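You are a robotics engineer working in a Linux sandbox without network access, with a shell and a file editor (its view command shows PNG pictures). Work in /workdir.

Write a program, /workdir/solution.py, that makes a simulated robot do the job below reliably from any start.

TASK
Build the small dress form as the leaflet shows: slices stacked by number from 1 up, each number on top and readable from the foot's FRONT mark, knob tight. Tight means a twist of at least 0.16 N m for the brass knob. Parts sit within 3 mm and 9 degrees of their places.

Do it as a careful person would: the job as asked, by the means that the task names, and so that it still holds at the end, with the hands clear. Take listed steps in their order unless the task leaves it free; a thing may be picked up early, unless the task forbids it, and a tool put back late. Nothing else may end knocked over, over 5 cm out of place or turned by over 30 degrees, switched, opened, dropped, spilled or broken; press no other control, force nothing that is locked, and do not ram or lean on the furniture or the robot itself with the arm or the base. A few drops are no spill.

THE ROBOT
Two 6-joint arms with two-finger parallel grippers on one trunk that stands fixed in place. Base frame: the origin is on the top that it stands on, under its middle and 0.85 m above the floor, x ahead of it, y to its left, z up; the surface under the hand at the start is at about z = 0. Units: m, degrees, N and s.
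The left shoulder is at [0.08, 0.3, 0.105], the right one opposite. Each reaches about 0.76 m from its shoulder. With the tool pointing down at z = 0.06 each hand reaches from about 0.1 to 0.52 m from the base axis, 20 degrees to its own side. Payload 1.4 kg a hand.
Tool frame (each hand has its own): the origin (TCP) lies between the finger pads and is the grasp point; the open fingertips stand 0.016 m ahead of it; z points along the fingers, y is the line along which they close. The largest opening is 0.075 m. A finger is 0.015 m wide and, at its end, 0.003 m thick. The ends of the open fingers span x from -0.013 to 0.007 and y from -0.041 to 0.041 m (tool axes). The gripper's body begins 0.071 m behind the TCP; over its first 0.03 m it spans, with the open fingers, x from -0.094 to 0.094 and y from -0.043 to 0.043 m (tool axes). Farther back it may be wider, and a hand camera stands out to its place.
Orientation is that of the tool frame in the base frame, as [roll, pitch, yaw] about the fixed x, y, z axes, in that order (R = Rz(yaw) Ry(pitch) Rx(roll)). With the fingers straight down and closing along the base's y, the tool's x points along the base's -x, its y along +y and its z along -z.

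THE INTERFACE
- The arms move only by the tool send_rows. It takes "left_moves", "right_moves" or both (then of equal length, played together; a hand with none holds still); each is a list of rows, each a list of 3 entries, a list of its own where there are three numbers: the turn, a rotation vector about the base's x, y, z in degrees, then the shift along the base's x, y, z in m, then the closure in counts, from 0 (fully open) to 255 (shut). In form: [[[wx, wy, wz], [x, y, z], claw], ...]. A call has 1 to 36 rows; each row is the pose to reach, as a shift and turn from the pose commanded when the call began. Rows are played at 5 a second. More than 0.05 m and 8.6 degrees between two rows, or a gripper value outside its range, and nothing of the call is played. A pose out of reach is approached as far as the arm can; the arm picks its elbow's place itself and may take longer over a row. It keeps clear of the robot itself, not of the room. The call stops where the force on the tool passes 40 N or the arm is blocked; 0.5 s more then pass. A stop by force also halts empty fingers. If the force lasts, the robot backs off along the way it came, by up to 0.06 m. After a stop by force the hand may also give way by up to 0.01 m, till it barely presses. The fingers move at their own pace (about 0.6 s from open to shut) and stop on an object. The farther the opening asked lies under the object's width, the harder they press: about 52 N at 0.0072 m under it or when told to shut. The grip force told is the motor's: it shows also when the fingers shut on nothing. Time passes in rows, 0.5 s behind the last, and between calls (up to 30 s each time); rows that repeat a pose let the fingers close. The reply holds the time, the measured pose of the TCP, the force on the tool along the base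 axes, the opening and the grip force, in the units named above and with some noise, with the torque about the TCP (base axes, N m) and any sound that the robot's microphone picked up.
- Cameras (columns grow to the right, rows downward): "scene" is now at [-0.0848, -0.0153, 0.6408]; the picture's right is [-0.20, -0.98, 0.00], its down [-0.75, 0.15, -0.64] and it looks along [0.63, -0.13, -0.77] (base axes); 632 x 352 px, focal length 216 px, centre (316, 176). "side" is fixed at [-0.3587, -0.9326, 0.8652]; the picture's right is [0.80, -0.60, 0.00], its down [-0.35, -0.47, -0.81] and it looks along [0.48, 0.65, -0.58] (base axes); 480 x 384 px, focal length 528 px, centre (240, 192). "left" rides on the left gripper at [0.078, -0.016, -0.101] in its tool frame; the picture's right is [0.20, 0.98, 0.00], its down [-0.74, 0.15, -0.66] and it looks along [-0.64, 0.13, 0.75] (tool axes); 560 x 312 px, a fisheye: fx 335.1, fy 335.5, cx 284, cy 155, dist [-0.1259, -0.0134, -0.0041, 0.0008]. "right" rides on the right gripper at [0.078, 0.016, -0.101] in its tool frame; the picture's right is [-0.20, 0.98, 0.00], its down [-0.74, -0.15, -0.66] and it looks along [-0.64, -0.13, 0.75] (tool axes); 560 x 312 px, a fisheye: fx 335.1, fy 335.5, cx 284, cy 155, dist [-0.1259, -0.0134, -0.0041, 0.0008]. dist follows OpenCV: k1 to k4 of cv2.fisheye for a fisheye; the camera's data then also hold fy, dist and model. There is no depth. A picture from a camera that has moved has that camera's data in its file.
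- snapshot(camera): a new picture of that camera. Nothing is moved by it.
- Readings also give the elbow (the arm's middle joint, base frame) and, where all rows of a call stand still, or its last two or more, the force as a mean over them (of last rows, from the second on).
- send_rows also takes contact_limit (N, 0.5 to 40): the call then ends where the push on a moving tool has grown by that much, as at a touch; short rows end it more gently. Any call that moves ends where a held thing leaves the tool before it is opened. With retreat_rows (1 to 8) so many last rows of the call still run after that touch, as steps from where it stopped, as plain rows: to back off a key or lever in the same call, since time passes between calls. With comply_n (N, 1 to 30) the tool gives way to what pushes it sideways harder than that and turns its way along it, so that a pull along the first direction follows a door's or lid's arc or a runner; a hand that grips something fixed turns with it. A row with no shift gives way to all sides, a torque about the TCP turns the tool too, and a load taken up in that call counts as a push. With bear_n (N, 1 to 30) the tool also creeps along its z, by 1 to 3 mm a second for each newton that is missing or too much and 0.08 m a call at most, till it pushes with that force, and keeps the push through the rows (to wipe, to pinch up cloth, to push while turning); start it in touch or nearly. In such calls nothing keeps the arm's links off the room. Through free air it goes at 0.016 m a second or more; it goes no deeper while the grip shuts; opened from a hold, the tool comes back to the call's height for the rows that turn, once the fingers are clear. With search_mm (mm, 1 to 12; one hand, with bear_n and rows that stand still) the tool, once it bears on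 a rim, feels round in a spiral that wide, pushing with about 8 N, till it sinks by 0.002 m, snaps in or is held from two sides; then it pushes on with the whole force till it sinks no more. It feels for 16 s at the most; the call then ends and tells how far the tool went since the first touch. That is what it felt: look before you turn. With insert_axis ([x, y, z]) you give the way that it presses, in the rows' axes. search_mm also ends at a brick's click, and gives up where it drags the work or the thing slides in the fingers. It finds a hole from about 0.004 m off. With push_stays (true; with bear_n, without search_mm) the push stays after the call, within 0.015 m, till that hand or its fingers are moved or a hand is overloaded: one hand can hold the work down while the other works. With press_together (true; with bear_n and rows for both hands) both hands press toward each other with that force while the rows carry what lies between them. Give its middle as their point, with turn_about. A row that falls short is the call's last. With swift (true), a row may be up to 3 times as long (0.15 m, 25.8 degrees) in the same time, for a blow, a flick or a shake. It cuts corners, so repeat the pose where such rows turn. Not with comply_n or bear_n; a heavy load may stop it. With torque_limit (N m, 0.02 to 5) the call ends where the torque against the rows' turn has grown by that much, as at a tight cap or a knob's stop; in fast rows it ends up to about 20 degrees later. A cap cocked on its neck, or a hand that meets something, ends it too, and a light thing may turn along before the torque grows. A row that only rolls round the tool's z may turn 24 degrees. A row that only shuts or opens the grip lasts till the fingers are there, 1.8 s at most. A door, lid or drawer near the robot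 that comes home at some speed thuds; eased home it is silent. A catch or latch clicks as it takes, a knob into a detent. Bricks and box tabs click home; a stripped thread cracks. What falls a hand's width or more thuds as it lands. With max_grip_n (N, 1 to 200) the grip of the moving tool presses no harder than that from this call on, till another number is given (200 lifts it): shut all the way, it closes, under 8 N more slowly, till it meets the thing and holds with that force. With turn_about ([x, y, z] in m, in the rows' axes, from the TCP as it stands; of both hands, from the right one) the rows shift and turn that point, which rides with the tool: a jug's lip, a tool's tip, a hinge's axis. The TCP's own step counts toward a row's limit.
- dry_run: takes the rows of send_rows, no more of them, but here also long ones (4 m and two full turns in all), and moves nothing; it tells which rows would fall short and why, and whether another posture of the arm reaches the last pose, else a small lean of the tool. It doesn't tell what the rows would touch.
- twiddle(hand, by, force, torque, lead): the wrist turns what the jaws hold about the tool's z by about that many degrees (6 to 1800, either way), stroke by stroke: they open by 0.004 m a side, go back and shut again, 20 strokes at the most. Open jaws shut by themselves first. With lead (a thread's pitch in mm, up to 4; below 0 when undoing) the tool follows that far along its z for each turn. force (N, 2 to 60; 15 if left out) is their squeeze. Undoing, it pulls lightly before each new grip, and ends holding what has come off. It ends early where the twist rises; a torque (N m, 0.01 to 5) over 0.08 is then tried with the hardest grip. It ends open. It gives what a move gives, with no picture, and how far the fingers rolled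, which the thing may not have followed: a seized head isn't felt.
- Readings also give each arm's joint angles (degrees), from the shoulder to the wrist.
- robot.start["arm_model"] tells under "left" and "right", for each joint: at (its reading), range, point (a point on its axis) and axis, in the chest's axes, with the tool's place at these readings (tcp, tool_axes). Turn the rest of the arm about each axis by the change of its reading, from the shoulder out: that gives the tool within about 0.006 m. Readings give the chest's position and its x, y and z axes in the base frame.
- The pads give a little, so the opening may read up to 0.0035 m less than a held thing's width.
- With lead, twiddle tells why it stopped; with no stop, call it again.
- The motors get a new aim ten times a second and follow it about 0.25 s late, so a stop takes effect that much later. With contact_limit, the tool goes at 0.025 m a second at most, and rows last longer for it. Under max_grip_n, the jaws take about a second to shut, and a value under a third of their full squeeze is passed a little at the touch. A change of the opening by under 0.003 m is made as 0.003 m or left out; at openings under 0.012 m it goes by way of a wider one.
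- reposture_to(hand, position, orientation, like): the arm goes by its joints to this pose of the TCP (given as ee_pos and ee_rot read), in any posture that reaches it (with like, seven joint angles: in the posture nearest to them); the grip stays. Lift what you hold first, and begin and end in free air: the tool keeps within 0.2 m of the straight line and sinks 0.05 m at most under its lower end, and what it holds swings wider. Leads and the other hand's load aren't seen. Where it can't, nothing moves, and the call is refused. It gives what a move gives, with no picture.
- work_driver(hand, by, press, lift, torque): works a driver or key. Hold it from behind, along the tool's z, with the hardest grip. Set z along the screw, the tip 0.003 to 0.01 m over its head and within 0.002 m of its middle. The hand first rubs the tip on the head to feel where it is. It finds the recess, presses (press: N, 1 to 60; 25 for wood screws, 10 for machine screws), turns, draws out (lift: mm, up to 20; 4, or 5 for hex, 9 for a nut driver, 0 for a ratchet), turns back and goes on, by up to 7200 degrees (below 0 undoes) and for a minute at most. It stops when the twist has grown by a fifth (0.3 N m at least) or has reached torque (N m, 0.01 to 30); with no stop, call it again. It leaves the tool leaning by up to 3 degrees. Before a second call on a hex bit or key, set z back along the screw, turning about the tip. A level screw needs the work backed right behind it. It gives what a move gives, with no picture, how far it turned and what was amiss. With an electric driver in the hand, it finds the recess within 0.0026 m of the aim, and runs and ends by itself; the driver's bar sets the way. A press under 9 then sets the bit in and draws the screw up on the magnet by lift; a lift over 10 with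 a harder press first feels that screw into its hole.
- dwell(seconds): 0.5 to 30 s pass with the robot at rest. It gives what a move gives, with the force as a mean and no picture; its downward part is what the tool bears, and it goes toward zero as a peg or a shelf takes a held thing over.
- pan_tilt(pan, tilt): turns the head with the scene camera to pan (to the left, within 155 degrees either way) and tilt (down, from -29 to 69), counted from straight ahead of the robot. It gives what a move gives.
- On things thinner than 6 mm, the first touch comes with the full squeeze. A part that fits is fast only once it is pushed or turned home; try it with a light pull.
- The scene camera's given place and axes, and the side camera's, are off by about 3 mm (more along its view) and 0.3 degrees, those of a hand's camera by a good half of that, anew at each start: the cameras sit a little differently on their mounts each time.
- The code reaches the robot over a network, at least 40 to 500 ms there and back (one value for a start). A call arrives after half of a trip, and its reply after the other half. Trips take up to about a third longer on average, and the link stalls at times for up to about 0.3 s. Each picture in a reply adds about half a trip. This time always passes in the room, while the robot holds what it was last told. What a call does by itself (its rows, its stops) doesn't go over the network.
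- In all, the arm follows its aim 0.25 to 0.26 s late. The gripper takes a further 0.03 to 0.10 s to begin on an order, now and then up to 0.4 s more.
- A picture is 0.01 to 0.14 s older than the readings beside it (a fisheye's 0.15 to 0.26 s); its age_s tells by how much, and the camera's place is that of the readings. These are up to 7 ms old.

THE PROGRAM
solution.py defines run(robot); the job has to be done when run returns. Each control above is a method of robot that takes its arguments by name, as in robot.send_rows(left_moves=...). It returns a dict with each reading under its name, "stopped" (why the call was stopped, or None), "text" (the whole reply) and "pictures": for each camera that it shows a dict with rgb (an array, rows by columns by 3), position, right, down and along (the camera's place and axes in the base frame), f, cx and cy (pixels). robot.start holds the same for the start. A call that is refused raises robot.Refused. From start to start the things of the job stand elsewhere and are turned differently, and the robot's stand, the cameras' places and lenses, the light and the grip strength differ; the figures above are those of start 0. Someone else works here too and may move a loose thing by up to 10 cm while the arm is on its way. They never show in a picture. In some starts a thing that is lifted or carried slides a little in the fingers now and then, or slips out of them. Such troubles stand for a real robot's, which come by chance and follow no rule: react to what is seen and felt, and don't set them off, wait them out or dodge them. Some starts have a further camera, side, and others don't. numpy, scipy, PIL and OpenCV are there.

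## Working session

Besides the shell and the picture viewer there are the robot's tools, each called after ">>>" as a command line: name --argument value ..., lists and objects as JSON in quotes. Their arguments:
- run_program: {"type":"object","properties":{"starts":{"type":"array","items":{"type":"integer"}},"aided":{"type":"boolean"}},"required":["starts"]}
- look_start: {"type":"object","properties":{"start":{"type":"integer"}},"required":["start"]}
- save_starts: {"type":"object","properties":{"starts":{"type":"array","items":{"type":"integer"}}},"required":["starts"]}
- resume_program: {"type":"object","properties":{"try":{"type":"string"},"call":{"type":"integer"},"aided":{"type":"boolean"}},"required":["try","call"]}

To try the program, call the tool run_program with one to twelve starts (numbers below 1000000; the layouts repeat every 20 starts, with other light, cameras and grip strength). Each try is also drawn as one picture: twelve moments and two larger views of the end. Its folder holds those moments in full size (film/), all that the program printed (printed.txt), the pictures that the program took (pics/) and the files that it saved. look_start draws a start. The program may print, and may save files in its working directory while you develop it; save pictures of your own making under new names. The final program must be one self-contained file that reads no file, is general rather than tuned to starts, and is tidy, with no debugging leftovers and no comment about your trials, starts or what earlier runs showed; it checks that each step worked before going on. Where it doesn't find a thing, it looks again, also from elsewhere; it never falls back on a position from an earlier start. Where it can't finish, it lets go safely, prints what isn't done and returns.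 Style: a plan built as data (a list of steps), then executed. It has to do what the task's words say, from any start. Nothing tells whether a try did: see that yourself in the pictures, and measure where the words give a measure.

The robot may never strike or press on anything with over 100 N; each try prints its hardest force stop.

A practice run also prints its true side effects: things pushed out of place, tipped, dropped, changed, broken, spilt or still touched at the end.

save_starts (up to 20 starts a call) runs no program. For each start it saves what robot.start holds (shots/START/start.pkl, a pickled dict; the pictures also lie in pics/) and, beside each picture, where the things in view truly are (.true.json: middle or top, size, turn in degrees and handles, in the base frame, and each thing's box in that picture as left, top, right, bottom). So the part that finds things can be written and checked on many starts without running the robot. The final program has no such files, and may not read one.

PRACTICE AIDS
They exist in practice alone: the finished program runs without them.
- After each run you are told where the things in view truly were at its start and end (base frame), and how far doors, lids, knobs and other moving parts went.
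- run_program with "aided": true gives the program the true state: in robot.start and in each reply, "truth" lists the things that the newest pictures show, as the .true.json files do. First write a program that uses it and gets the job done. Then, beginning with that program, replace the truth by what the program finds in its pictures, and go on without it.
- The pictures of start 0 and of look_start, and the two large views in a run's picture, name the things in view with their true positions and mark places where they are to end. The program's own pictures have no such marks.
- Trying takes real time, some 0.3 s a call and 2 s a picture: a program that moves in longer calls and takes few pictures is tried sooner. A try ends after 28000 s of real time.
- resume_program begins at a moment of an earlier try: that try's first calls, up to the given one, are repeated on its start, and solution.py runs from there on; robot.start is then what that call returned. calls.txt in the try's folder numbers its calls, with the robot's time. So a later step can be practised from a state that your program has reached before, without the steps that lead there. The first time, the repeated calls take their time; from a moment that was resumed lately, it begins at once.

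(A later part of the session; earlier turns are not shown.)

>>> run_program --starts '[102,103,104,107,109,111,116,118]' --aided true

```text
start 102: the program ran to its end; ended at 55 s after 31 calls; force stops 0; side effects: none; picture: runs/017_start102/film.png
truly, at the start (base frame, m): dress form foot middle [0.285, -0.02, 0.018], turned -90.0 degrees; square spine middle [0.39, -0.427, 0.142], turned -90.0 degrees; thick column middle [0.403, -0.197, 0.023], turned 99.0 degrees; oval hem plate middle [0.305, -0.347, 0.013], turned -90.0 degrees; plywood slice middle [0.305, 0.289, 0.014], turned -90.0 degrees; plywood slice middle [0.222, -0.414, 0.014], turned -90.0 degrees; plywood slice middle [0.406, 0.382, 0.014], turned 73.0 degrees; plywood slice middle [0.222, 0.187, 0.014], turned -90.0 degrees; plywood slice middle [0.222, -0.317, 0.014], turned -90.0 degrees; plywood slice middle [0.222, 0.276, 0.014], turned -90.0 degrees; plywood slice middle [0.305, 0.389, 0.014], turned -90.0 degrees; plywood slice middle [0.305, 0.185, 0.014], turned -90.0 degrees; plywood slice middle [0.222, -0.225, 0.014], turned -90.0 degrees; plywood slice middle [0.388, 0.189, 0.014], turned -90.0 degrees; plywood slice middle [0.305, -0.234, 0.014], turned -90.0 degrees; plywood slice middle [0.222, 0.374, 0.014], turned -90.0 degrees
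truly, at the end (base frame, m): dress form foot middle [0.285, -0.02, 0.018], turned -90.0 degrees; square spine middle [0.39, -0.427, 0.142], turned -90.0 degrees; thick column middle [0.403, -0.197, 0.023], turned 99.0 degrees; oval hem plate middle [0.305, -0.347, 0.013], turned -90.0 degrees; plywood slice middle [0.305, 0.289, 0.014], turned -90.0 degrees; plywood slice middle [0.222, -0.414, 0.014], turned -90.0 degrees; plywood slice middle [0.406, 0.382, 0.014], turned 73.0 degrees; plywood slice middle [0.222, 0.187, 0.014], turned -90.0 degrees; plywood slice middle [0.222, -0.317, 0.014], turned -90.0 degrees; plywood slice middle [0.222, 0.276, 0.014], turned -90.0 degrees; plywood slice middle [0.305, 0.389, 0.014], turned -90.0 degrees; plywood slice middle [0.305, 0.185, 0.014], turned -90.0 degrees; plywood slice middle [0.222, -0.225, 0.014], turned -90.0 degrees; plywood slice middle [0.388, 0.189, 0.014], turned -90.0 degrees; plywood slice middle [0.305, -0.234, 0.014], turned -90.0 degrees; plywood slice middle [0.222, 0.374, 0.014], turned -90.0 degrees

start 103: the program ran to its end; ended at 155 s after 77 calls; force stops 0; side effects: none; picture: runs/017_start103/film.png
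truly, at the start (base frame, m): dress form foot middle [0.274, -0.038, 0.018], turned -92.0 degrees; square spine middle [0.39, -0.427, 0.142], turned -90.0 degrees; thick column middle [0.39, -0.222, 0.023], turned -90.0 degrees; oval hem plate middle [0.305, -0.347, 0.013], turned -90.0 degrees; plywood slice middle [0.305, 0.289, 0.014], turned -90.0 degrees; plywood slice middle [0.222, -0.414, 0.014], turned -90.0 degrees; plywood slice middle [0.388, 0.38, 0.014], turned -90.0 degrees; plywood slice middle [0.222, 0.187, 0.014], turned -90.0 degrees; plywood slice middle [0.222, -0.317, 0.014], turned -90.0 degrees; plywood slice middle [0.222, 0.276, 0.014], turned -90.0 degrees; plywood slice middle [0.305, 0.389, 0.014], turned -90.0 degrees; plywood slice middle [0.305, 0.185, 0.014], turned -90.0 degrees; plywood slice middle [0.227, -0.212, 0.014], turned 0.0 degrees; plywood slice middle [0.404, 0.172, 0.014], turned 64.0 degrees; plywood slice middle [0.305, -0.234, 0.014], turned -90.0 degrees; plywood slice middle [0.222, 0.374, 0.014], turned -90.0 degrees
truly, at the end (base frame, m): dress form foot middle [0.274, -0.038, 0.018], turned -92.0 degrees; square spine middle [0.39, -0.427, 0.142], turned -90.0 degrees; thick column middle [0.39, -0.222, 0.023], turned -90.0 degrees; oval hem plate middle [0.305, -0.347, 0.013], turned -90.0 degrees; plywood slice middle [0.305, 0.289, 0.014], turned -90.0 degrees; plywood slice middle [0.222, -0.414, 0.014], turned -90.0 degrees; plywood slice middle [0.388, 0.38, 0.014], turned -90.0 degrees; plywood slice middle [0.222, 0.187, 0.014], turned -90.0 degrees; plywood slice middle [0.222, -0.317, 0.014], turned -90.0 degrees; plywood slice middle [0.222, 0.276, 0.014], turned -90.0 degrees; plywood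 slice middle [0.305, 0.389, 0.014], turned -90.0 degrees; plywood slice middle [0.305, 0.185, 0.014], turned -90.0 degrees; plywood slice middle [0.227, -0.212, 0.014], turned 0.0 degrees; plywood slice middle [0.404, 0.172, 0.014], turned 64.0 degrees; plywood slice middle [0.305, -0.234, 0.014], turned -90.0 degrees; plywood slice middle [0.222, 0.374, 0.014], turned -90.0 degrees

start 104: the program ran to its end; ended at 122 s after 76 calls; force stops 0; side effects: none; picture: runs/017_start104/film.png
truly, at the start (base frame, m): dress form foot middle [0.271, -0.032, 0.018], turned -89.0 degrees; square spine middle [0.39, -0.427, 0.142], turned -90.0 degrees; thick column middle [0.42, -0.213, 0.023], turned -15.0 degrees; oval hem plate middle [0.305, -0.347, 0.013], turned -90.0 degrees; plywood slice middle [0.294, 0.286, 0.014], turned -91.0 degrees; plywood slice middle [0.222, -0.414, 0.014], turned -90.0 degrees; plywood slice middle [0.379, 0.375, 0.014], turned -91.0 degrees; plywood slice middle [0.208, 0.186, 0.014], turned -91.0 degrees; plywood slice middle [0.222, -0.317, 0.014], turned -90.0 degrees; plywood slice middle [0.21, 0.275, 0.014], turned -91.0 degrees; plywood slice middle [0.296, 0.386, 0.014], turned -91.0 degrees; plywood slice middle [0.291, 0.182, 0.014], turned -91.0 degrees; plywood slice middle [0.222, -0.225, 0.014], turned -90.0 degrees; plywood slice middle [0.374, 0.184, 0.014], turned -91.0 degrees; plywood slice middle [0.305, -0.234, 0.014], turned -90.0 degrees; plywood slice middle [0.213, 0.373, 0.014], turned -91.0 degrees
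truly, at the end (base frame, m): dress form foot middle [0.271, -0.032, 0.018], turned -89.0 degrees; square spine middle [0.39, -0.427, 0.142], turned -90.0 degrees; thick column middle [0.42, -0.213, 0.023], turned -15.0 degrees; oval hem plate middle [0.305, -0.347, 0.013], turned -90.0 degrees; plywood slice middle [0.294, 0.286, 0.014], turned -91.0 degrees; plywood slice middle [0.222, -0.414, 0.014], turned -90.0 degrees; plywood slice middle [0.379, 0.375, 0.014], turned -91.0 degrees; plywood slice middle [0.208, 0.186, 0.014], turned -91.0 degrees; plywood slice middle [0.222, -0.317, 0.014], turned -90.0 degrees; plywood slice middle [0.21, 0.275, 0.014], turned -91.0 degrees; plywood slice middle [0.296, 0.386, 0.014], turned -91.0 degrees; plywood slice middle [0.291, 0.182, 0.014], turned -91.0 degrees; plywood slice middle [0.222, -0.225, 0.014], turned -90.0 degrees; plywood slice middle [0.374, 0.184, 0.014], turned -91.0 degrees; plywood slice middle [0.305, -0.234, 0.014], turned -90.0 degrees; plywood slice middle [0.213, 0.373, 0.014], turned -91.0 degrees

start 107: the program ran to its end; ended at 156 s after 77 calls; force stops 0; side effects: none; picture: runs/017_start107/film.png
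truly, at the start (base frame, m): dress form foot middle [0.272, -0.024, 0.018], turned -88.0 degrees; square spine middle [0.39, -0.427, 0.142], turned -90.0 degrees; thick column middle [0.438, -0.447, 0.02], turned 25.0 degrees; oval hem plate middle [0.305, -0.347, 0.013], turned -90.0 degrees; plywood slice middle [0.305, 0.289, 0.014], turned -90.0 degrees; plywood slice middle [0.222, -0.414, 0.014], turned -90.0 degrees; plywood slice middle [0.388, 0.38, 0.014], turned -90.0 degrees; plywood slice middle [0.222, 0.187, 0.014], turned -90.0 degrees; plywood slice middle [0.222, -0.317, 0.014], turned -90.0 degrees; plywood slice middle [0.222, 0.276, 0.014], turned -90.0 degrees; plywood slice middle [0.305, 0.389, 0.014], turned -90.0 degrees; plywood slice middle [0.305, 0.185, 0.014], turned -90.0 degrees; plywood slice middle [0.222, -0.225, 0.014], turned -90.0 degrees; plywood slice middle [0.388, 0.189, 0.014], turned -90.0 degrees; plywood slice middle [0.305, -0.234, 0.014], turned -90.0 degrees; plywood slice middle [0.222, 0.374, 0.014], turned -90.0 degrees
truly, at the end (base frame, m): dress form foot middle [0.272, -0.024, 0.018], turned -88.0 degrees; square spine middle [0.39, -0.427, 0.142], turned -90.0 degrees; thick column middle [0.438, -0.447, 0.02], turned 25.0 degrees; oval hem plate middle [0.305, -0.347, 0.013], turned -90.0 degrees; plywood slice middle [0.305, 0.289, 0.014], turned -90.0 degrees; plywood slice middle [0.222, -0.414, 0.014], turned -90.0 degrees; plywood slice middle [0.388, 0.38, 0.014], turned -90.0 degrees; plywood slice middle [0.222, 0.187, 0.014], turned -90.0 degrees; plywood slice middle [0.222, -0.317, 0.014], turned -90.0 degrees; plywood slice middle [0.222, 0.276, 0.014], turned -90.0 degrees; plywood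 slice middle [0.305, 0.389, 0.014], turned -90.0 degrees; plywood slice middle [0.305, 0.185, 0.014], turned -90.0 degrees; plywood slice middle [0.222, -0.225, 0.014], turned -90.0 degrees; plywood slice middle [0.388, 0.189, 0.014], turned -90.0 degrees; plywood slice middle [0.305, -0.234, 0.014], turned -90.0 degrees; plywood slice middle [0.222, 0.374, 0.014], turned -90.0 degrees

start 109: the program ran to its end; ended at 132 s after 76 calls; force stops 0; side effects: none; picture: runs/017_start109/film.png
truly, at the start (base frame, m): dress form foot middle [0.285, -0.02, 0.018], turned -90.0 degrees; square spine middle [0.399, -0.42, 0.142], turned -88.0 degrees; thick column middle [0.372, -0.204, 0.023], turned 45.0 degrees; oval hem plate middle [0.311, -0.343, 0.013], turned -88.0 degrees; plywood slice middle [0.305, 0.289, 0.014], turned -90.0 degrees; plywood slice middle [0.231, -0.413, 0.014], turned -88.0 degrees; plywood slice middle [0.388, 0.38, 0.014], turned -90.0 degrees; plywood slice middle [0.222, 0.187, 0.014], turned -90.0 degrees; plywood slice middle [0.228, -0.316, 0.014], turned -88.0 degrees; plywood slice middle [0.222, 0.276, 0.014], turned -90.0 degrees; plywood slice middle [0.305, 0.389, 0.014], turned -90.0 degrees; plywood slice middle [0.305, 0.185, 0.014], turned -90.0 degrees; plywood slice middle [0.225, -0.224, 0.014], turned -88.0 degrees; plywood slice middle [0.388, 0.189, 0.014], turned -90.0 degrees; plywood slice middle [0.308, -0.23, 0.014], turned -88.0 degrees; plywood slice middle [0.222, 0.374, 0.014], turned -90.0 degrees
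truly, at the end (base frame, m): dress form foot middle [0.285, -0.02, 0.018], turned -90.0 degrees; square spine middle [0.399, -0.42, 0.142], turned -88.0 degrees; thick column middle [0.372, -0.204, 0.023], turned 45.0 degrees; oval hem plate middle [0.311, -0.343, 0.013], turned -88.0 degrees; plywood slice middle [0.305, 0.289, 0.014], turned -90.0 degrees; plywood slice middle [0.231, -0.413, 0.014], turned -88.0 degrees; plywood slice middle [0.388, 0.38, 0.014], turned -90.0 degrees; plywood slice middle [0.222, 0.187, 0.014], turned -90.0 degrees; plywood slice middle [0.228, -0.316, 0.014], turned -88.0 degrees; plywood slice middle [0.222, 0.276, 0.014], turned -90.0 degrees; plywood slice middle [0.305, 0.389, 0.014], turned -90.0 degrees; plywood slice middle [0.305, 0.185, 0.014], turned -90.0 degrees; plywood slice middle [0.225, -0.224, 0.014], turned -88.0 degrees; plywood slice middle [0.388, 0.189, 0.014], turned -90.0 degrees; plywood slice middle [0.308, -0.23, 0.014], turned -88.0 degrees; plywood slice middle [0.222, 0.374, 0.014], turned -90.0 degrees

start 111: the program ran to its end; ended at 126 s after 74 calls; force stops 0; side effects: none; picture: runs/017_start111/film.png
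truly, at the start (base frame, m): dress form foot middle [0.272, -0.027, 0.018], turned -91.0 degrees; square spine middle [0.39, -0.427, 0.142], turned -90.0 degrees; thick column middle [0.418, -0.214, 0.023], turned 136.0 degrees; oval hem plate middle [0.305, -0.347, 0.013], turned -90.0 degrees; plywood slice middle [0.305, 0.289, 0.014], turned -90.0 degrees; plywood slice middle [0.222, -0.414, 0.014], turned -90.0 degrees; plywood slice middle [0.388, 0.38, 0.014], turned -90.0 degrees; plywood slice middle [0.222, 0.187, 0.014], turned -90.0 degrees; plywood slice middle [0.222, -0.317, 0.014], turned -90.0 degrees; plywood slice middle [0.222, 0.276, 0.014], turned -90.0 degrees; plywood slice middle [0.305, 0.389, 0.014], turned -90.0 degrees; plywood slice middle [0.305, 0.185, 0.014], turned -90.0 degrees; plywood slice middle [0.222, -0.225, 0.014], turned -90.0 degrees; plywood slice middle [0.388, 0.189, 0.014], turned -90.0 degrees; plywood slice middle [0.305, -0.234, 0.014], turned -90.0 degrees; plywood slice middle [0.222, 0.374, 0.014], turned -90.0 degrees
truly, at the end (base frame, m): dress form foot middle [0.272, -0.027, 0.018], turned -91.0 degrees; square spine middle [0.39, -0.427, 0.142], turned -90.0 degrees; thick column middle [0.418, -0.214, 0.023], turned 136.0 degrees; oval hem plate middle [0.305, -0.347, 0.013], turned -90.0 degrees; plywood slice middle [0.305, 0.289, 0.014], turned -90.0 degrees; plywood slice middle [0.222, -0.414, 0.014], turned -90.0 degrees; plywood slice middle [0.388, 0.38, 0.014], turned -90.0 degrees; plywood slice middle [0.222, 0.187, 0.014], turned -90.0 degrees; plywood slice middle [0.222, -0.317, 0.014], turned -90.0 degrees; plywood slice middle [0.222, 0.276, 0.014], turned -90.0 degrees; plywood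 slice middle [0.305, 0.389, 0.014], turned -90.0 degrees; plywood slice middle [0.305, 0.185, 0.014], turned -90.0 degrees; plywood slice middle [0.222, -0.225, 0.014], turned -90.0 degrees; plywood slice middle [0.388, 0.189, 0.014], turned -90.0 degrees; plywood slice middle [0.305, -0.234, 0.014], turned -90.0 degrees; plywood slice middle [0.222, 0.374, 0.014], turned -90.0 degrees

start 116: the program ran to its end; ended at 154 s after 76 calls; force stops 0; side effects: none; picture: runs/017_start116/film.png
truly, at the start (base frame, m): dress form foot middle [0.276, -0.037, 0.018], turned -91.0 degrees; square spine middle [0.39, -0.427, 0.142], turned -90.0 degrees; thick column middle [0.346, -0.452, 0.023], turned 12.0 degrees; oval hem plate middle [0.305, -0.347, 0.013], turned -90.0 degrees; plywood slice middle [0.305, 0.289, 0.014], turned -90.0 degrees; plywood slice middle [0.222, -0.414, 0.014], turned -90.0 degrees; plywood slice middle [0.4, 0.38, 0.014], turned -10.0 degrees; plywood slice middle [0.222, 0.187, 0.014], turned -90.0 degrees; plywood slice middle [0.202, -0.325, 0.014], turned 0.0 degrees; plywood slice middle [0.222, 0.276, 0.014], turned -90.0 degrees; plywood slice middle [0.305, 0.389, 0.014], turned -90.0 degrees; plywood slice middle [0.305, 0.185, 0.014], turned -90.0 degrees; plywood slice middle [0.222, -0.225, 0.014], turned -90.0 degrees; plywood slice middle [0.388, 0.189, 0.014], turned -90.0 degrees; plywood slice middle [0.305, -0.234, 0.014], turned -90.0 degrees; plywood slice middle [0.212, 0.355, 0.014], turned 160.0 degrees
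truly, at the end (base frame, m): dress form foot middle [0.276, -0.037, 0.018], turned -91.0 degrees; square spine middle [0.39, -0.427, 0.142], turned -90.0 degrees; thick column middle [0.346, -0.452, 0.023], turned 12.0 degrees; oval hem plate middle [0.305, -0.347, 0.013], turned -90.0 degrees; plywood slice middle [0.305, 0.289, 0.014], turned -90.0 degrees; plywood slice middle [0.222, -0.414, 0.014], turned -90.0 degrees; plywood slice middle [0.4, 0.38, 0.014], turned -10.0 degrees; plywood slice middle [0.222, 0.187, 0.014], turned -90.0 degrees; plywood slice middle [0.202, -0.325, 0.014], turned 0.0 degrees; plywood slice middle [0.222, 0.276, 0.014], turned -90.0 degrees; plywood slice middle [0.305, 0.389, 0.014], turned -90.0 degrees; plywood slice middle [0.305, 0.185, 0.014], turned -90.0 degrees; plywood slice middle [0.222, -0.225, 0.014], turned -90.0 degrees; plywood slice middle [0.388, 0.189, 0.014], turned -90.0 degrees; plywood slice middle [0.305, -0.234, 0.014], turned -90.0 degrees; plywood slice middle [0.212, 0.355, 0.014], turned 160.0 degrees

start 118: the program ran to its end; ended at 128 s after 76 calls; force stops 0; side effects: none; picture: runs/017_start118/film.png
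truly, at the start (base frame, m): dress form foot middle [0.285, -0.02, 0.018], turned -90.0 degrees; square spine middle [0.39, -0.427, 0.142], turned -90.0 degrees; thick column middle [0.439, -0.285, 0.02], turned 18.0 degrees; oval hem plate middle [0.305, -0.347, 0.013], turned -90.0 degrees; plywood slice middle [0.305, 0.289, 0.014], turned -90.0 degrees; plywood slice middle [0.222, -0.414, 0.014], turned -90.0 degrees; plywood slice middle [0.388, 0.38, 0.014], turned -90.0 degrees; plywood slice middle [0.222, 0.187, 0.014], turned -90.0 degrees; plywood slice middle [0.222, -0.317, 0.014], turned -90.0 degrees; plywood slice middle [0.222, 0.276, 0.014], turned -90.0 degrees; plywood slice middle [0.305, 0.389, 0.014], turned -90.0 degrees; plywood slice middle [0.305, 0.185, 0.014], turned -90.0 degrees; plywood slice middle [0.222, -0.225, 0.014], turned -90.0 degrees; plywood slice middle [0.401, 0.193, 0.014], turned -177.0 degrees; plywood slice middle [0.305, -0.234, 0.014], turned -90.0 degrees; plywood slice middle [0.222, 0.374, 0.014], turned -90.0 degrees
truly, at the end (base frame, m): dress form foot middle [0.285, -0.02, 0.018], turned -90.0 degrees; square spine middle [0.39, -0.427, 0.142], turned -90.0 degrees; thick column middle [0.439, -0.285, 0.02], turned 18.0 degrees; oval hem plate middle [0.305, -0.347, 0.013], turned -90.0 degrees; plywood slice middle [0.305, 0.289, 0.014], turned -90.0 degrees; plywood slice middle [0.222, -0.414, 0.014], turned -90.0 degrees; plywood slice middle [0.388, 0.38, 0.014], turned -90.0 degrees; plywood slice middle [0.222, 0.187, 0.014], turned -90.0 degrees; plywood slice middle [0.222, -0.317, 0.014], turned -90.0 degrees; plywood slice middle [0.222, 0.276, 0.014], turned -90.0 degrees; plywood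 slice middle [0.305, 0.389, 0.014], turned -90.0 degrees; plywood slice middle [0.305, 0.185, 0.014], turned -90.0 degrees; plywood slice middle [0.222, -0.225, 0.014], turned -90.0 degrees; plywood slice middle [0.401, 0.193, 0.014], turned -177.0 degrees; plywood slice middle [0.305, -0.234, 0.014], turned -90.0 degrees; plywood slice middle [0.222, 0.374, 0.014], turned -90.0 degrees
```

```bash
cd /workdir; ls; ls src dev runs; wc -l src/*; cat runs/017_start102/out.txt | tail -30
```

```text
dev
pics
runs
shots
solution.py
src
start0
tmp
dev:
base0.py
base1.py
cam.py
cloud.py
collect.py
e10.py
e11.py
e12.py
e13.py
e14.py
e15.py
e16.py
fit2.py
fitmodel.py
harness.py
kin.py
kin0.py
lib.py
prep.py
sfm.py
show.py
t1.py
t10.py
t11.py
t12.py
t13.py
t14.py
t15.py
t16.py
t2.py
t3.py
t4.py
t5.py
t6.py
t7.py
t8.py
t9.py

runs:
002_start0
003_start13
004_start10
004_start13
004_start8
005_start13
006_start13
007_start13
008_start10
008_start13
008_start16
008_start7
009_start13
010_start13
011_start13
012_start13
013_start13
014_start13
015_start13
016_start13
017_start102
017_start103
017_start104
017_start107
017_start109
017_start111
017_start116
017_start118

src:
10_geometry.py
20_arm.py
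30_calibration.py
40_fitting.py
50_planning.py
  100 src/10_geometry.py
  265 src/20_arm.py
  107 src/30_calibration.py
  132 src/40_fitting.py
   98 src/50_planning.py
  702 total
16 0.756472110748291
   !! note 31 left hand out of reach, approached as far as the arm can : row 20 (row 20: the arm would meet the robot's body; short by 0.018 m and 5.0 degrees)
Traceback (most recent call last):
  File "solution.py", line 761, in run
    try: f(robot)
         ~^^^^^^^
  File "solution.py", line 778, in run
    for q in Q: sp.travel(a, q); a.look()
                ~~~~~~~~~^^^^^^
  File "solution.py", line 669, in travel
    return arm.follow(aims[:-1], settle)
           ~~~~~~~~~~^^^^^^^^^^^^^^^^^^^
  File "solution.py", line 744, in _followed
    _follow(self, aims, settle, **k)
    ~~~~~~~^^^^^^^^^^^^^^^^^^^^^^^^^
  File "solution.py", line 314, in follow
    self.play(list(aims) + [last] * (len(extras) - len(aims)), extras)
    ~~~~~~~~~^^^^^^^^^^^^^^^^^^^^^^^^^^^^^^^^^^^^^^^^^^^^^^^^^^^^^^^^^
  File "solution.py", line 287, in play
    raise Trouble("the %s arm was stopped" % self.name)
<run_path>.Trouble: the left arm was stopped
```

```bash
cd /workdir; cat src/10_geometry.py src/20_arm.py
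```

```text
import copy

import cv2
import numpy as np
from scipy import sparse
from scipy.optimize import linear_sum_assignment
from scipy.sparse.csgraph import connected_components, dijkstra
from scipy.spatial.transform import Rotation

UP = np.array([0.0, 0.0, 1.0])


# ---------------------------------------------------------------- geometry

def skew(v):
    """Cross-product matrices of one or many vectors."""
    k = np.zeros(np.shape(v)[:-1] + (3, 3))
    k[..., 0, 1], k[..., 0, 2], k[..., 1, 2] = -v[..., 2], v[..., 1], -v[..., 0]
    return k - np.swapaxes(k, -1, -2)


def turn(vector):
    """Rotation matrices of one or many rotation vectors in radians."""
    return Rotation.from_rotvec(vector).as_matrix()


def rotvec(matrix):
    return Rotation.from_matrix(matrix).as_rotvec()


def yawed(degrees):
    return turn(np.radians(degrees)[..., None] * UP)


def yaw_of(matrix):
    return np.degrees(np.arctan2(matrix[..., 1, 0], matrix[..., 0, 0]))


def wrap(degrees, period=360.0):
    return (degrees + period / 2) % period - period / 2


def tool(heading, lean):
    """Tool axes for fingers that lean from straight down toward a heading and close level."""
    return yawed(heading) @ turn(np.radians(lean)[..., None] * [0, -1, 0]) @ np.diag([-1.0, 1.0, -1.0])


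def unit(v):
    return v / np.linalg.norm(v, axis=-1, keepdims=True)


class View:
    """A picture with its lens and the camera's place (p) and axes (columns of R)."""

    def __init__(self, picture):
        self.rgb = picture["rgb"]
        self.p = np.array(picture["position"], float)
        axes = np.array([picture["right"], picture["down"], picture["along"]]).T
        self.R = Rotation.from_matrix(axes).as_matrix()
        self.f = np.array([picture["f"], picture.get("fy", picture["f"])])
        self.centre = np.array([picture["cx"], picture["cy"]])
        self.dist = np.array(picture["dist"]) if picture.get("model") == "fisheye" else None
        self.free = np.ones(self.rgb.shape[:2], np.uint8)

    def sample(self, pixels):
        """Colours at a two-dimensional array of pixel places."""
        return cv2.remap(self.rgb, pixels.astype(np.float32), None, cv2.INTER_LINEAR).astype(np.float32)

    def sees(self, points):
        """Which points lie in the picture and not behind the hand's own fingers."""
        column, row = np.moveaxis(np.round(self.project(points)).astype(int), -1, 0)
        height, width = self.free.shape
        inside = (column > 3) & (column < width - 4) & (row > 3) & (row < height - 4)
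        return inside & (self.free[row * inside, column * inside] > 0)

    def quality(self, points):
        """From 0 to 1, how steeply and closely points are seen."""
        way = self.p - points
        return self.sees(points) * unit(way)[..., 2] ** 3 * np.minimum(1, 0.2 / np.linalg.norm(way, axis=-1))

    def bend(self, angle):
        if self.dist is None:
            return np.tan(np.minimum(angle, 1.5))
        return angle * np.polyval(np.r_[self.dist[::-1], 1.0], angle * angle)

    def project(self, points):
        local = (points - self.p) @ self.R
        side = np.maximum(np.hypot(local[..., 0], local[..., 1]), 1e-12)
        angle = np.minimum(np.arctan2(side, local[..., 2]), 1.35)
        return local[..., :2] * (self.bend(angle) / side)[..., None] * self.f + self.centre

    def rays(self, pixels):
        """Unit rays through pixels, in the camera's own axes."""
        flat = (pixels - self.centre) / self.f
        radius = np.maximum(np.hypot(flat[..., 0], flat[..., 1]), 1e-12)
        angles = np.linspace(0, 1.35, 2000)
        angle = np.interp(radius, self.bend(angles), angles)
        return np.concatenate([flat * (np.sin(angle) / radius)[..., None], np.cos(angle)[..., None]], -1)


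# ---------------------------------------------------------------- the arms

JOINTS = [0, 1, 3, 4, 5, 6]
FRICTION = np.array([0.48, 1.05, 1.05, 1.15, 1.0, 0.85])      # degrees that a joint trails its aim
PLAY = np.array([0.17, 0.057, 0.017, 0.02, 0.11, 0.074])      # degrees that a link trails its motor
SAG = np.array([0.0, 0.05, 0.08, 0.15, 0.45, 0.0])            # degrees per N m of weight
DROOP = np.array([0.0, 0.16, 0.27, 0.0, 0.0, 0.0])            # degrees that a motor rests off its aim
STIFFNESS = np.radians([80.0, 80.0, 80.0, 10.0, 10.0, 10.0])  # N m per degree
ROCKING = np.array([1, -1, 1, -1, 1, 1]) * FRICTION
OPEN = 0.075
LINK = 0.048

# What calibration finds: joint offsets (degrees), the camera's shift (mm) and turn (degrees) on its
# mount, and the arm's shift (mm) and tilt (degrees) on the trunk; usual values and their spread.
ERROR_MEAN = np.r_[np.zeros(15), 0.1, -1.1]
ERROR_SPREAD = np.array([0.4] + [2.0] * 5 + [1.5] * 3 + [0.2] * 3 + [20.0] * 3 + [0.2] * 2)

# Balls (x, y, z, radius) that cover the hand, in tool axes; a finger's y counts from its pad.
FINGER = np.array([[0, 2, 10, 6], [-3, 4, -3, 8], [-6, 6, -18, 11], [-20, 6, -22, 10], [-8, 10, -38, 14],
                   [-32, 10, -40, 14], [-10, 14, -58, 17], [-42, 14, -58, 17], [-75, 14, -60, 16]]) * 1e-3
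PALM = np.array([[-15, -22, -82, 23], [-15, 22, -82, 23], [-72, -22, -84, 23], [-72, 22, -84, 23],
                 [-44, 0, -110, 34], [-44, 0, -145, 34], [-44, 0, -180, 34],
                 [15, 8, -120, 14], [50, 13, -117, 14], [88, 18, -112, 18]]) * 1e-3

# Corners of what the hand hides from its own camera.
FINGER_HULL = np.array([[6, 0, 16], [6, 3, 16], [-7, 0, 16], [-7, 3, 16], [7, 0, -60], [7, 29, -52], [7, 29, -62],
                        [-55, 0, -43], [-60, 24, -48], [-80, 0, -60], [-90, 24, -60]]) * 1e-3
PALM_HULL = np.array([[x, y, z] for x in (8, -90) for y in (-50, 50) for z in (-66, -95)]) * 1e-3


class Trouble(Exception):
    """A step did not work."""


class Chain:
    """Kinematics of six joints, given by their axes at the angles zero."""

    def __init__(self, zero, points, axes, tcp, tool_axes):
        self.zero, self.points, self.axes, self.tcp, self.tool_axes = zero, points, axes, tcp, tool_axes

    def corrected(self, errors):
        tilt = turn(np.radians([errors[15], errors[16], 0]))
        shift = self.points[0] - tilt @ self.points[0] + errors[12:15] * 1e-3
        return Chain(self.zero - errors[:6], self.points @ tilt.T + shift, self.axes @ tilt.T,
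                     tilt @ self.tcp + shift, tilt @ self.tool_axes)

    def frames(self, q):
        """Tool pose, joint axes and points on them, for one set of joint angles or many."""
        angles, k = np.radians(q - self.zero)[..., None, None], skew(self.axes)
        steps = np.eye(3) + np.sin(angles) * k + (1 - np.cos(angles)) * (k @ k)
        R, t, axes, points = np.eye(3), np.zeros(np.shape(q)[:-1] + (3,)), [], []
        for i, (axis, point) in enumerate(zip(self.axes, self.points)):
            points.append(R @ point + t)
            R = R @ steps[..., i, :, :]
            axes.append(R @ axis)
            t = points[-1] - R @ point
        return R @ self.tcp + t, R @ self.tool_axes, np.stack(axes, -2), np.stack(points, -2)

    def forward(self, q):
        return self.frames(q)[:2]

    def azimuth(self, p):
        return np.degrees(np.arctan2(p[..., 1] - self.points[0, 1], p[..., 0] - self.points[0, 0]))

    def solve(self, p, R, q=None):
        """Joint angles of one or many tool poses; not a number where there are none."""
        if q is None:
            q = np.zeros(p.shape[:-1] + (6,)) + [0, 5, 90, 55, 90, 0]
            q[..., 0] = self.azimuth(p - 0.17 * R[..., 2]) * np.sign(self.axes[0, 2])
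            q[..., 5] = yaw_of(R @ self.forward(q)[1].swapaxes(-1, -2)) * np.sign(self.axes[5, 2])
        for _ in range(16):
            at, turned, axes, points = self.frames(q)
            error = np.concatenate([p - at, 0.2 * rotvec(R @ turned.swapaxes(-1, -2))], -1)
            solved = np.abs(error).max(-1, keepdims=True) < 2e-6
            if solved.all():
                break
            rates = np.concatenate([np.cross(axes, at[..., None, :] - points), 0.2 * axes], -1)
            step = np.linalg.solve(rates @ rates.swapaxes(-1, -2) + 1e-6 * np.eye(6), rates @ error[..., None])[..., 0]
            q = q + np.degrees(step / np.maximum(1, np.abs(step).max(-1, keepdims=True) / 0.45))
        return np.where(solved, q, np.nan)


class Arm:
    """One arm: its calibration, and moves given as true poses of the tool."""

    def __init__(self, bot, name):
        self.bot, self.name = bot, name
        model, chest = bot.reading["arm_model"][name], np.array(bot.reading["chest position"])
        self.model = Chain(np.array(model["at"])[JOINTS], np.array(model["point"])[JOINTS] + chest,
                           unit(np.array(model["axis"])[JOINTS]), np.array(model["tcp"]) + chest,
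                           Rotation.from_matrix(np.array(model["tool_axes"]).T).as_matrix())
        self.limits = np.array(model["range"])[JOINTS]
        self.side = np.sign(self.model.points[0, 1])
        p, R = self.read_pose()
        camera = View(bot.reading["pictures"][name])
        self.mount = R.T @ (camera.p - p), R.T @ camera.R
        self.claw, self.load, self.held = 0, 0.0, None
        self.command = self.motors()
        self.aim = self.joints()
        self.anchor = self.aim, p
        self.correct(ERROR_MEAN)
        self.eye = self.placed(camera, self.aim, OPEN)

    def correct(self, errors):
        self.errors, self.true = errors, self.model.corrected(errors)

    def room(self, q):
        """Degrees left to the nearest joint limit."""
        return np.nan_to_num(np.minimum(q - self.limits[:, 0], self.limits[:, 1] - q), nan=-90).min(-1)

    def balls(self, qs, width):
        """Middles and radii of balls that cover the hand, what it holds and the arm, at many joint angles."""
        p, R, axes, points = self.true.frames(qs)
        finger = FINGER + [0, width / 2, 0, 0]
        hand = np.vstack([finger, finger * [1, -1, 1, 1], PALM * [1, -self.side, 1, 1]])
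        if self.held is not None:
            hand = np.vstack([hand, self.held.balls()])
        links = np.concatenate([[points[:, 4] - 0.02 * axes[:, 4]], np.linspace(points[:, 2], points[:, 3], 6),
                                np.linspace(points[:, 2], points[:, 1], 6)[1:4]]).swapaxes(0, 1)
        return (np.concatenate([p[:, None] + hand[:, :3] @ R.swapaxes(1, 2), links], 1),
                np.r_[hand[:, 3], np.full(links.shape[1], LINK)])

    def weight(self, q):
        """Torque of the arm's own weight about each joint."""
        p, R, axes, points = self.model.frames(q)
        masses = [(1, 1.3, (points[1] + points[2]) / 2), (2, 0.9, (points[2] + points[3]) / 2),
                  (3, 0.45, points[4]), (5, 0.9, p - R @ [0.044, 0, 0.1])]
        return sum((np.arange(6) <= joint) * (axes * np.cross(centre - points, -9.81 * mass * UP)).sum(1)
                   for joint, mass, centre in masses)

    def effort(self, q, force, at=(0, 0, 0), torque=(0, 0, 0)):
        """Degrees to add to the joints' aims so that a point of the tool exerts a force and a torque."""
        p, R, axes, points = self.true.frames(q)
        return (np.cross(axes, p + R @ at - points) @ force + axes @ torque) / STIFFNESS

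    def read_pose(self):
        reading = self.bot.reading
        return (np.array(reading[self.name + "_ee_pos"]),
                Rotation.from_euler("xyz", reading[self.name + "_ee_rot"], degrees=True).as_matrix())

    def motors(self):
        rough = np.array(self.bot.reading[self.name + "_joint angles"])[JOINTS]
        fine = self.model.solve(*self.read_pose(), rough)
        return fine if np.abs(fine - rough).max() < 0.6 else rough

    def joints(self):
        """Joint angles behind the gears."""
        q = self.motors()
        return q + SAG * self.weight(q) - PLAY * np.clip((self.command - q) / FRICTION, -1, 1)

    def pose(self):
        return self.true.forward(self.joints())

    def width(self):
        return self.bot.reading[self.name + "_gripper_width"]

    def camera(self, q, errors):
        p, R = self.model.corrected(errors).forward(q)
        return p + R @ (self.mount[0] + errors[6:9] * 1e-3), R @ turn(np.radians(errors[9:12])) @ self.mount[1]

    def send(self, commands, **options):
        """Play motor angles as rows; False if the robot stopped short."""
        rows, last = [], self.command
        for q in commands:
            q = np.clip(q, self.limits[:, 0] + 0.3, self.limits[:, 1] - 0.3)
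            (p0, R0), (p1, R1) = self.model.forward(last), self.model.forward(q)
            count = int(max(np.linalg.norm(p1 - p0) / 0.045, np.degrees(np.linalg.norm(rotvec(R1 @ R0.T))) / 8)) + 1
            rows += list(np.linspace(last, q, count + 1)[1:])
            last = q
        for batch in np.array_split(rows, (len(rows) + 35) // 36):
            p0, R0 = self.model.forward(self.command)
            moves = [[np.degrees(rotvec(R @ R0.T)).tolist(), (p - p0).tolist(), self.claw]
                     for p, R in map(self.model.forward, batch)]
            reply = self.bot.call("send_rows", **{self.name + "_moves": moves}, **options)
            self.command = batch[-1]
            if reply["stopped"] or any("out of reach" in key for key in reply):
                self.command = self.motors()
                self.aim = self.joints()
                return False
        return True

    def play(self, aims, extras):
        """Run through joint aims, each with an extra in degrees, bearing the load in the hand."""
        commands = [q - DROOP - SAG * self.weight(q) + self.effort(q, self.load * UP) + extra
                    for q, extra in zip(aims, extras)]
        if not self.send(commands):
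            raise Trouble("the %s arm was stopped" % self.name)
        self.aim = aims[-1]

    def line(self, p, R, step, start=None):
        """Joint aims along a straight line of the tool, step metres a row."""
        q = self.aim if start is None else start
        p0, R0 = self.true.forward(q)
        spin = rotvec(R @ R0.T)
        count = int(max(np.linalg.norm(p - p0) / step, np.linalg.norm(spin) * 0.22 / step)) + 1
        aims = []
        for share in np.arange(1, count + 1) / count:
            q = self.true.solve(p0 + (p - p0) * share, turn(spin * share) @ R0, q)
            if self.room(q) < 0:
                raise Trouble("the %s hand cannot reach" % self.name)
            aims.append(q)
        return aims

    def follow(self, aims, settle=False):
        """Run through aims, leading each joint by its friction; settle rocks the friction out at the end."""
        lead, extras, last = np.zeros(6), [], self.aim
        for q in aims:
            lead = np.clip(lead + (q - last) * 6, -FRICTION, FRICTION)
            extras.append(lead)
            last = q
        extras += [0.85 * lead, 0.7 * lead]
        if settle:
            extras += rocking(np.linspace(1.3, 0.55, 18)) + [np.zeros(6)]
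        self.play(list(aims) + [last] * (len(extras) - len(aims)), extras)

    def move(self, p, R, step=0.03, settle=False):
        self.follow(self.line(p, R, step), settle)

    def bear(self, aims, force=(0, 0, 0), at=(0, 0, 0), rock=1.0, torque=(0, 0, 0)):
        """Run through aims, rocking the joints, while a point of the tool exerts a force."""
        sizes = [rock] * len(aims) + [0]
        aims = list(aims) + [aims[-1]]
        self.play(aims, [self.effort(q, force, at, torque) + extra for q, extra in zip(aims, rocking(sizes))])

    def grip(self, width, rows=3, **options):
        """Open or shut the fingers where the hand is."""
        self.claw = int(round(255 * (1 - min(width, OPEN) / OPEN)))
        self.send([self.command] * rows, **options)
        return self.width()

    def look(self):
        view = View(self.bot.call("snapshot", camera=self.name)["pictures"][self.name])
        return self.placed(view, self.joints(), self.width())

    def placed(self, view, q, width):
        """A view of this hand's camera with its calibrated place and the fingers masked."""
        view.joints, (view.p, view.R) = q, self.camera(q, self.errors)
        p, R = self.true.forward(q)
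        finger = FINGER_HULL + [0, width / 2, 0]
        for corners in (finger, finger * [1, -1, 1], PALM_HULL):
            corners = np.linspace(corners[:, None], corners[None], 5).reshape(-1, 3)
            cv2.fillConvexPoly(view.free, cv2.convexHull(view.project(p + corners @ R.T).astype(np.int32)), 0)
        view.free = cv2.erode(view.free, np.ones((9, 9)))
        return view


def rocking(sizes):
    """Extras that rock every joint to and fro by so many times its friction."""
    return [(-1) ** (i // 2) * size * ROCKING for i, size in enumerate(sizes)]


class Bot:
    """The robot with its latest readings."""

    def __init__(self, robot):
        self.robot, self.reading = robot, robot.start
        self.left, self.right = Arm(self, "left"), Arm(self, "right")

    def call(self, control, **arguments):
        reply = getattr(self.robot, control)(**arguments)
        if "left_ee_pos" in reply:
            self.reading = reply
        return reply
```

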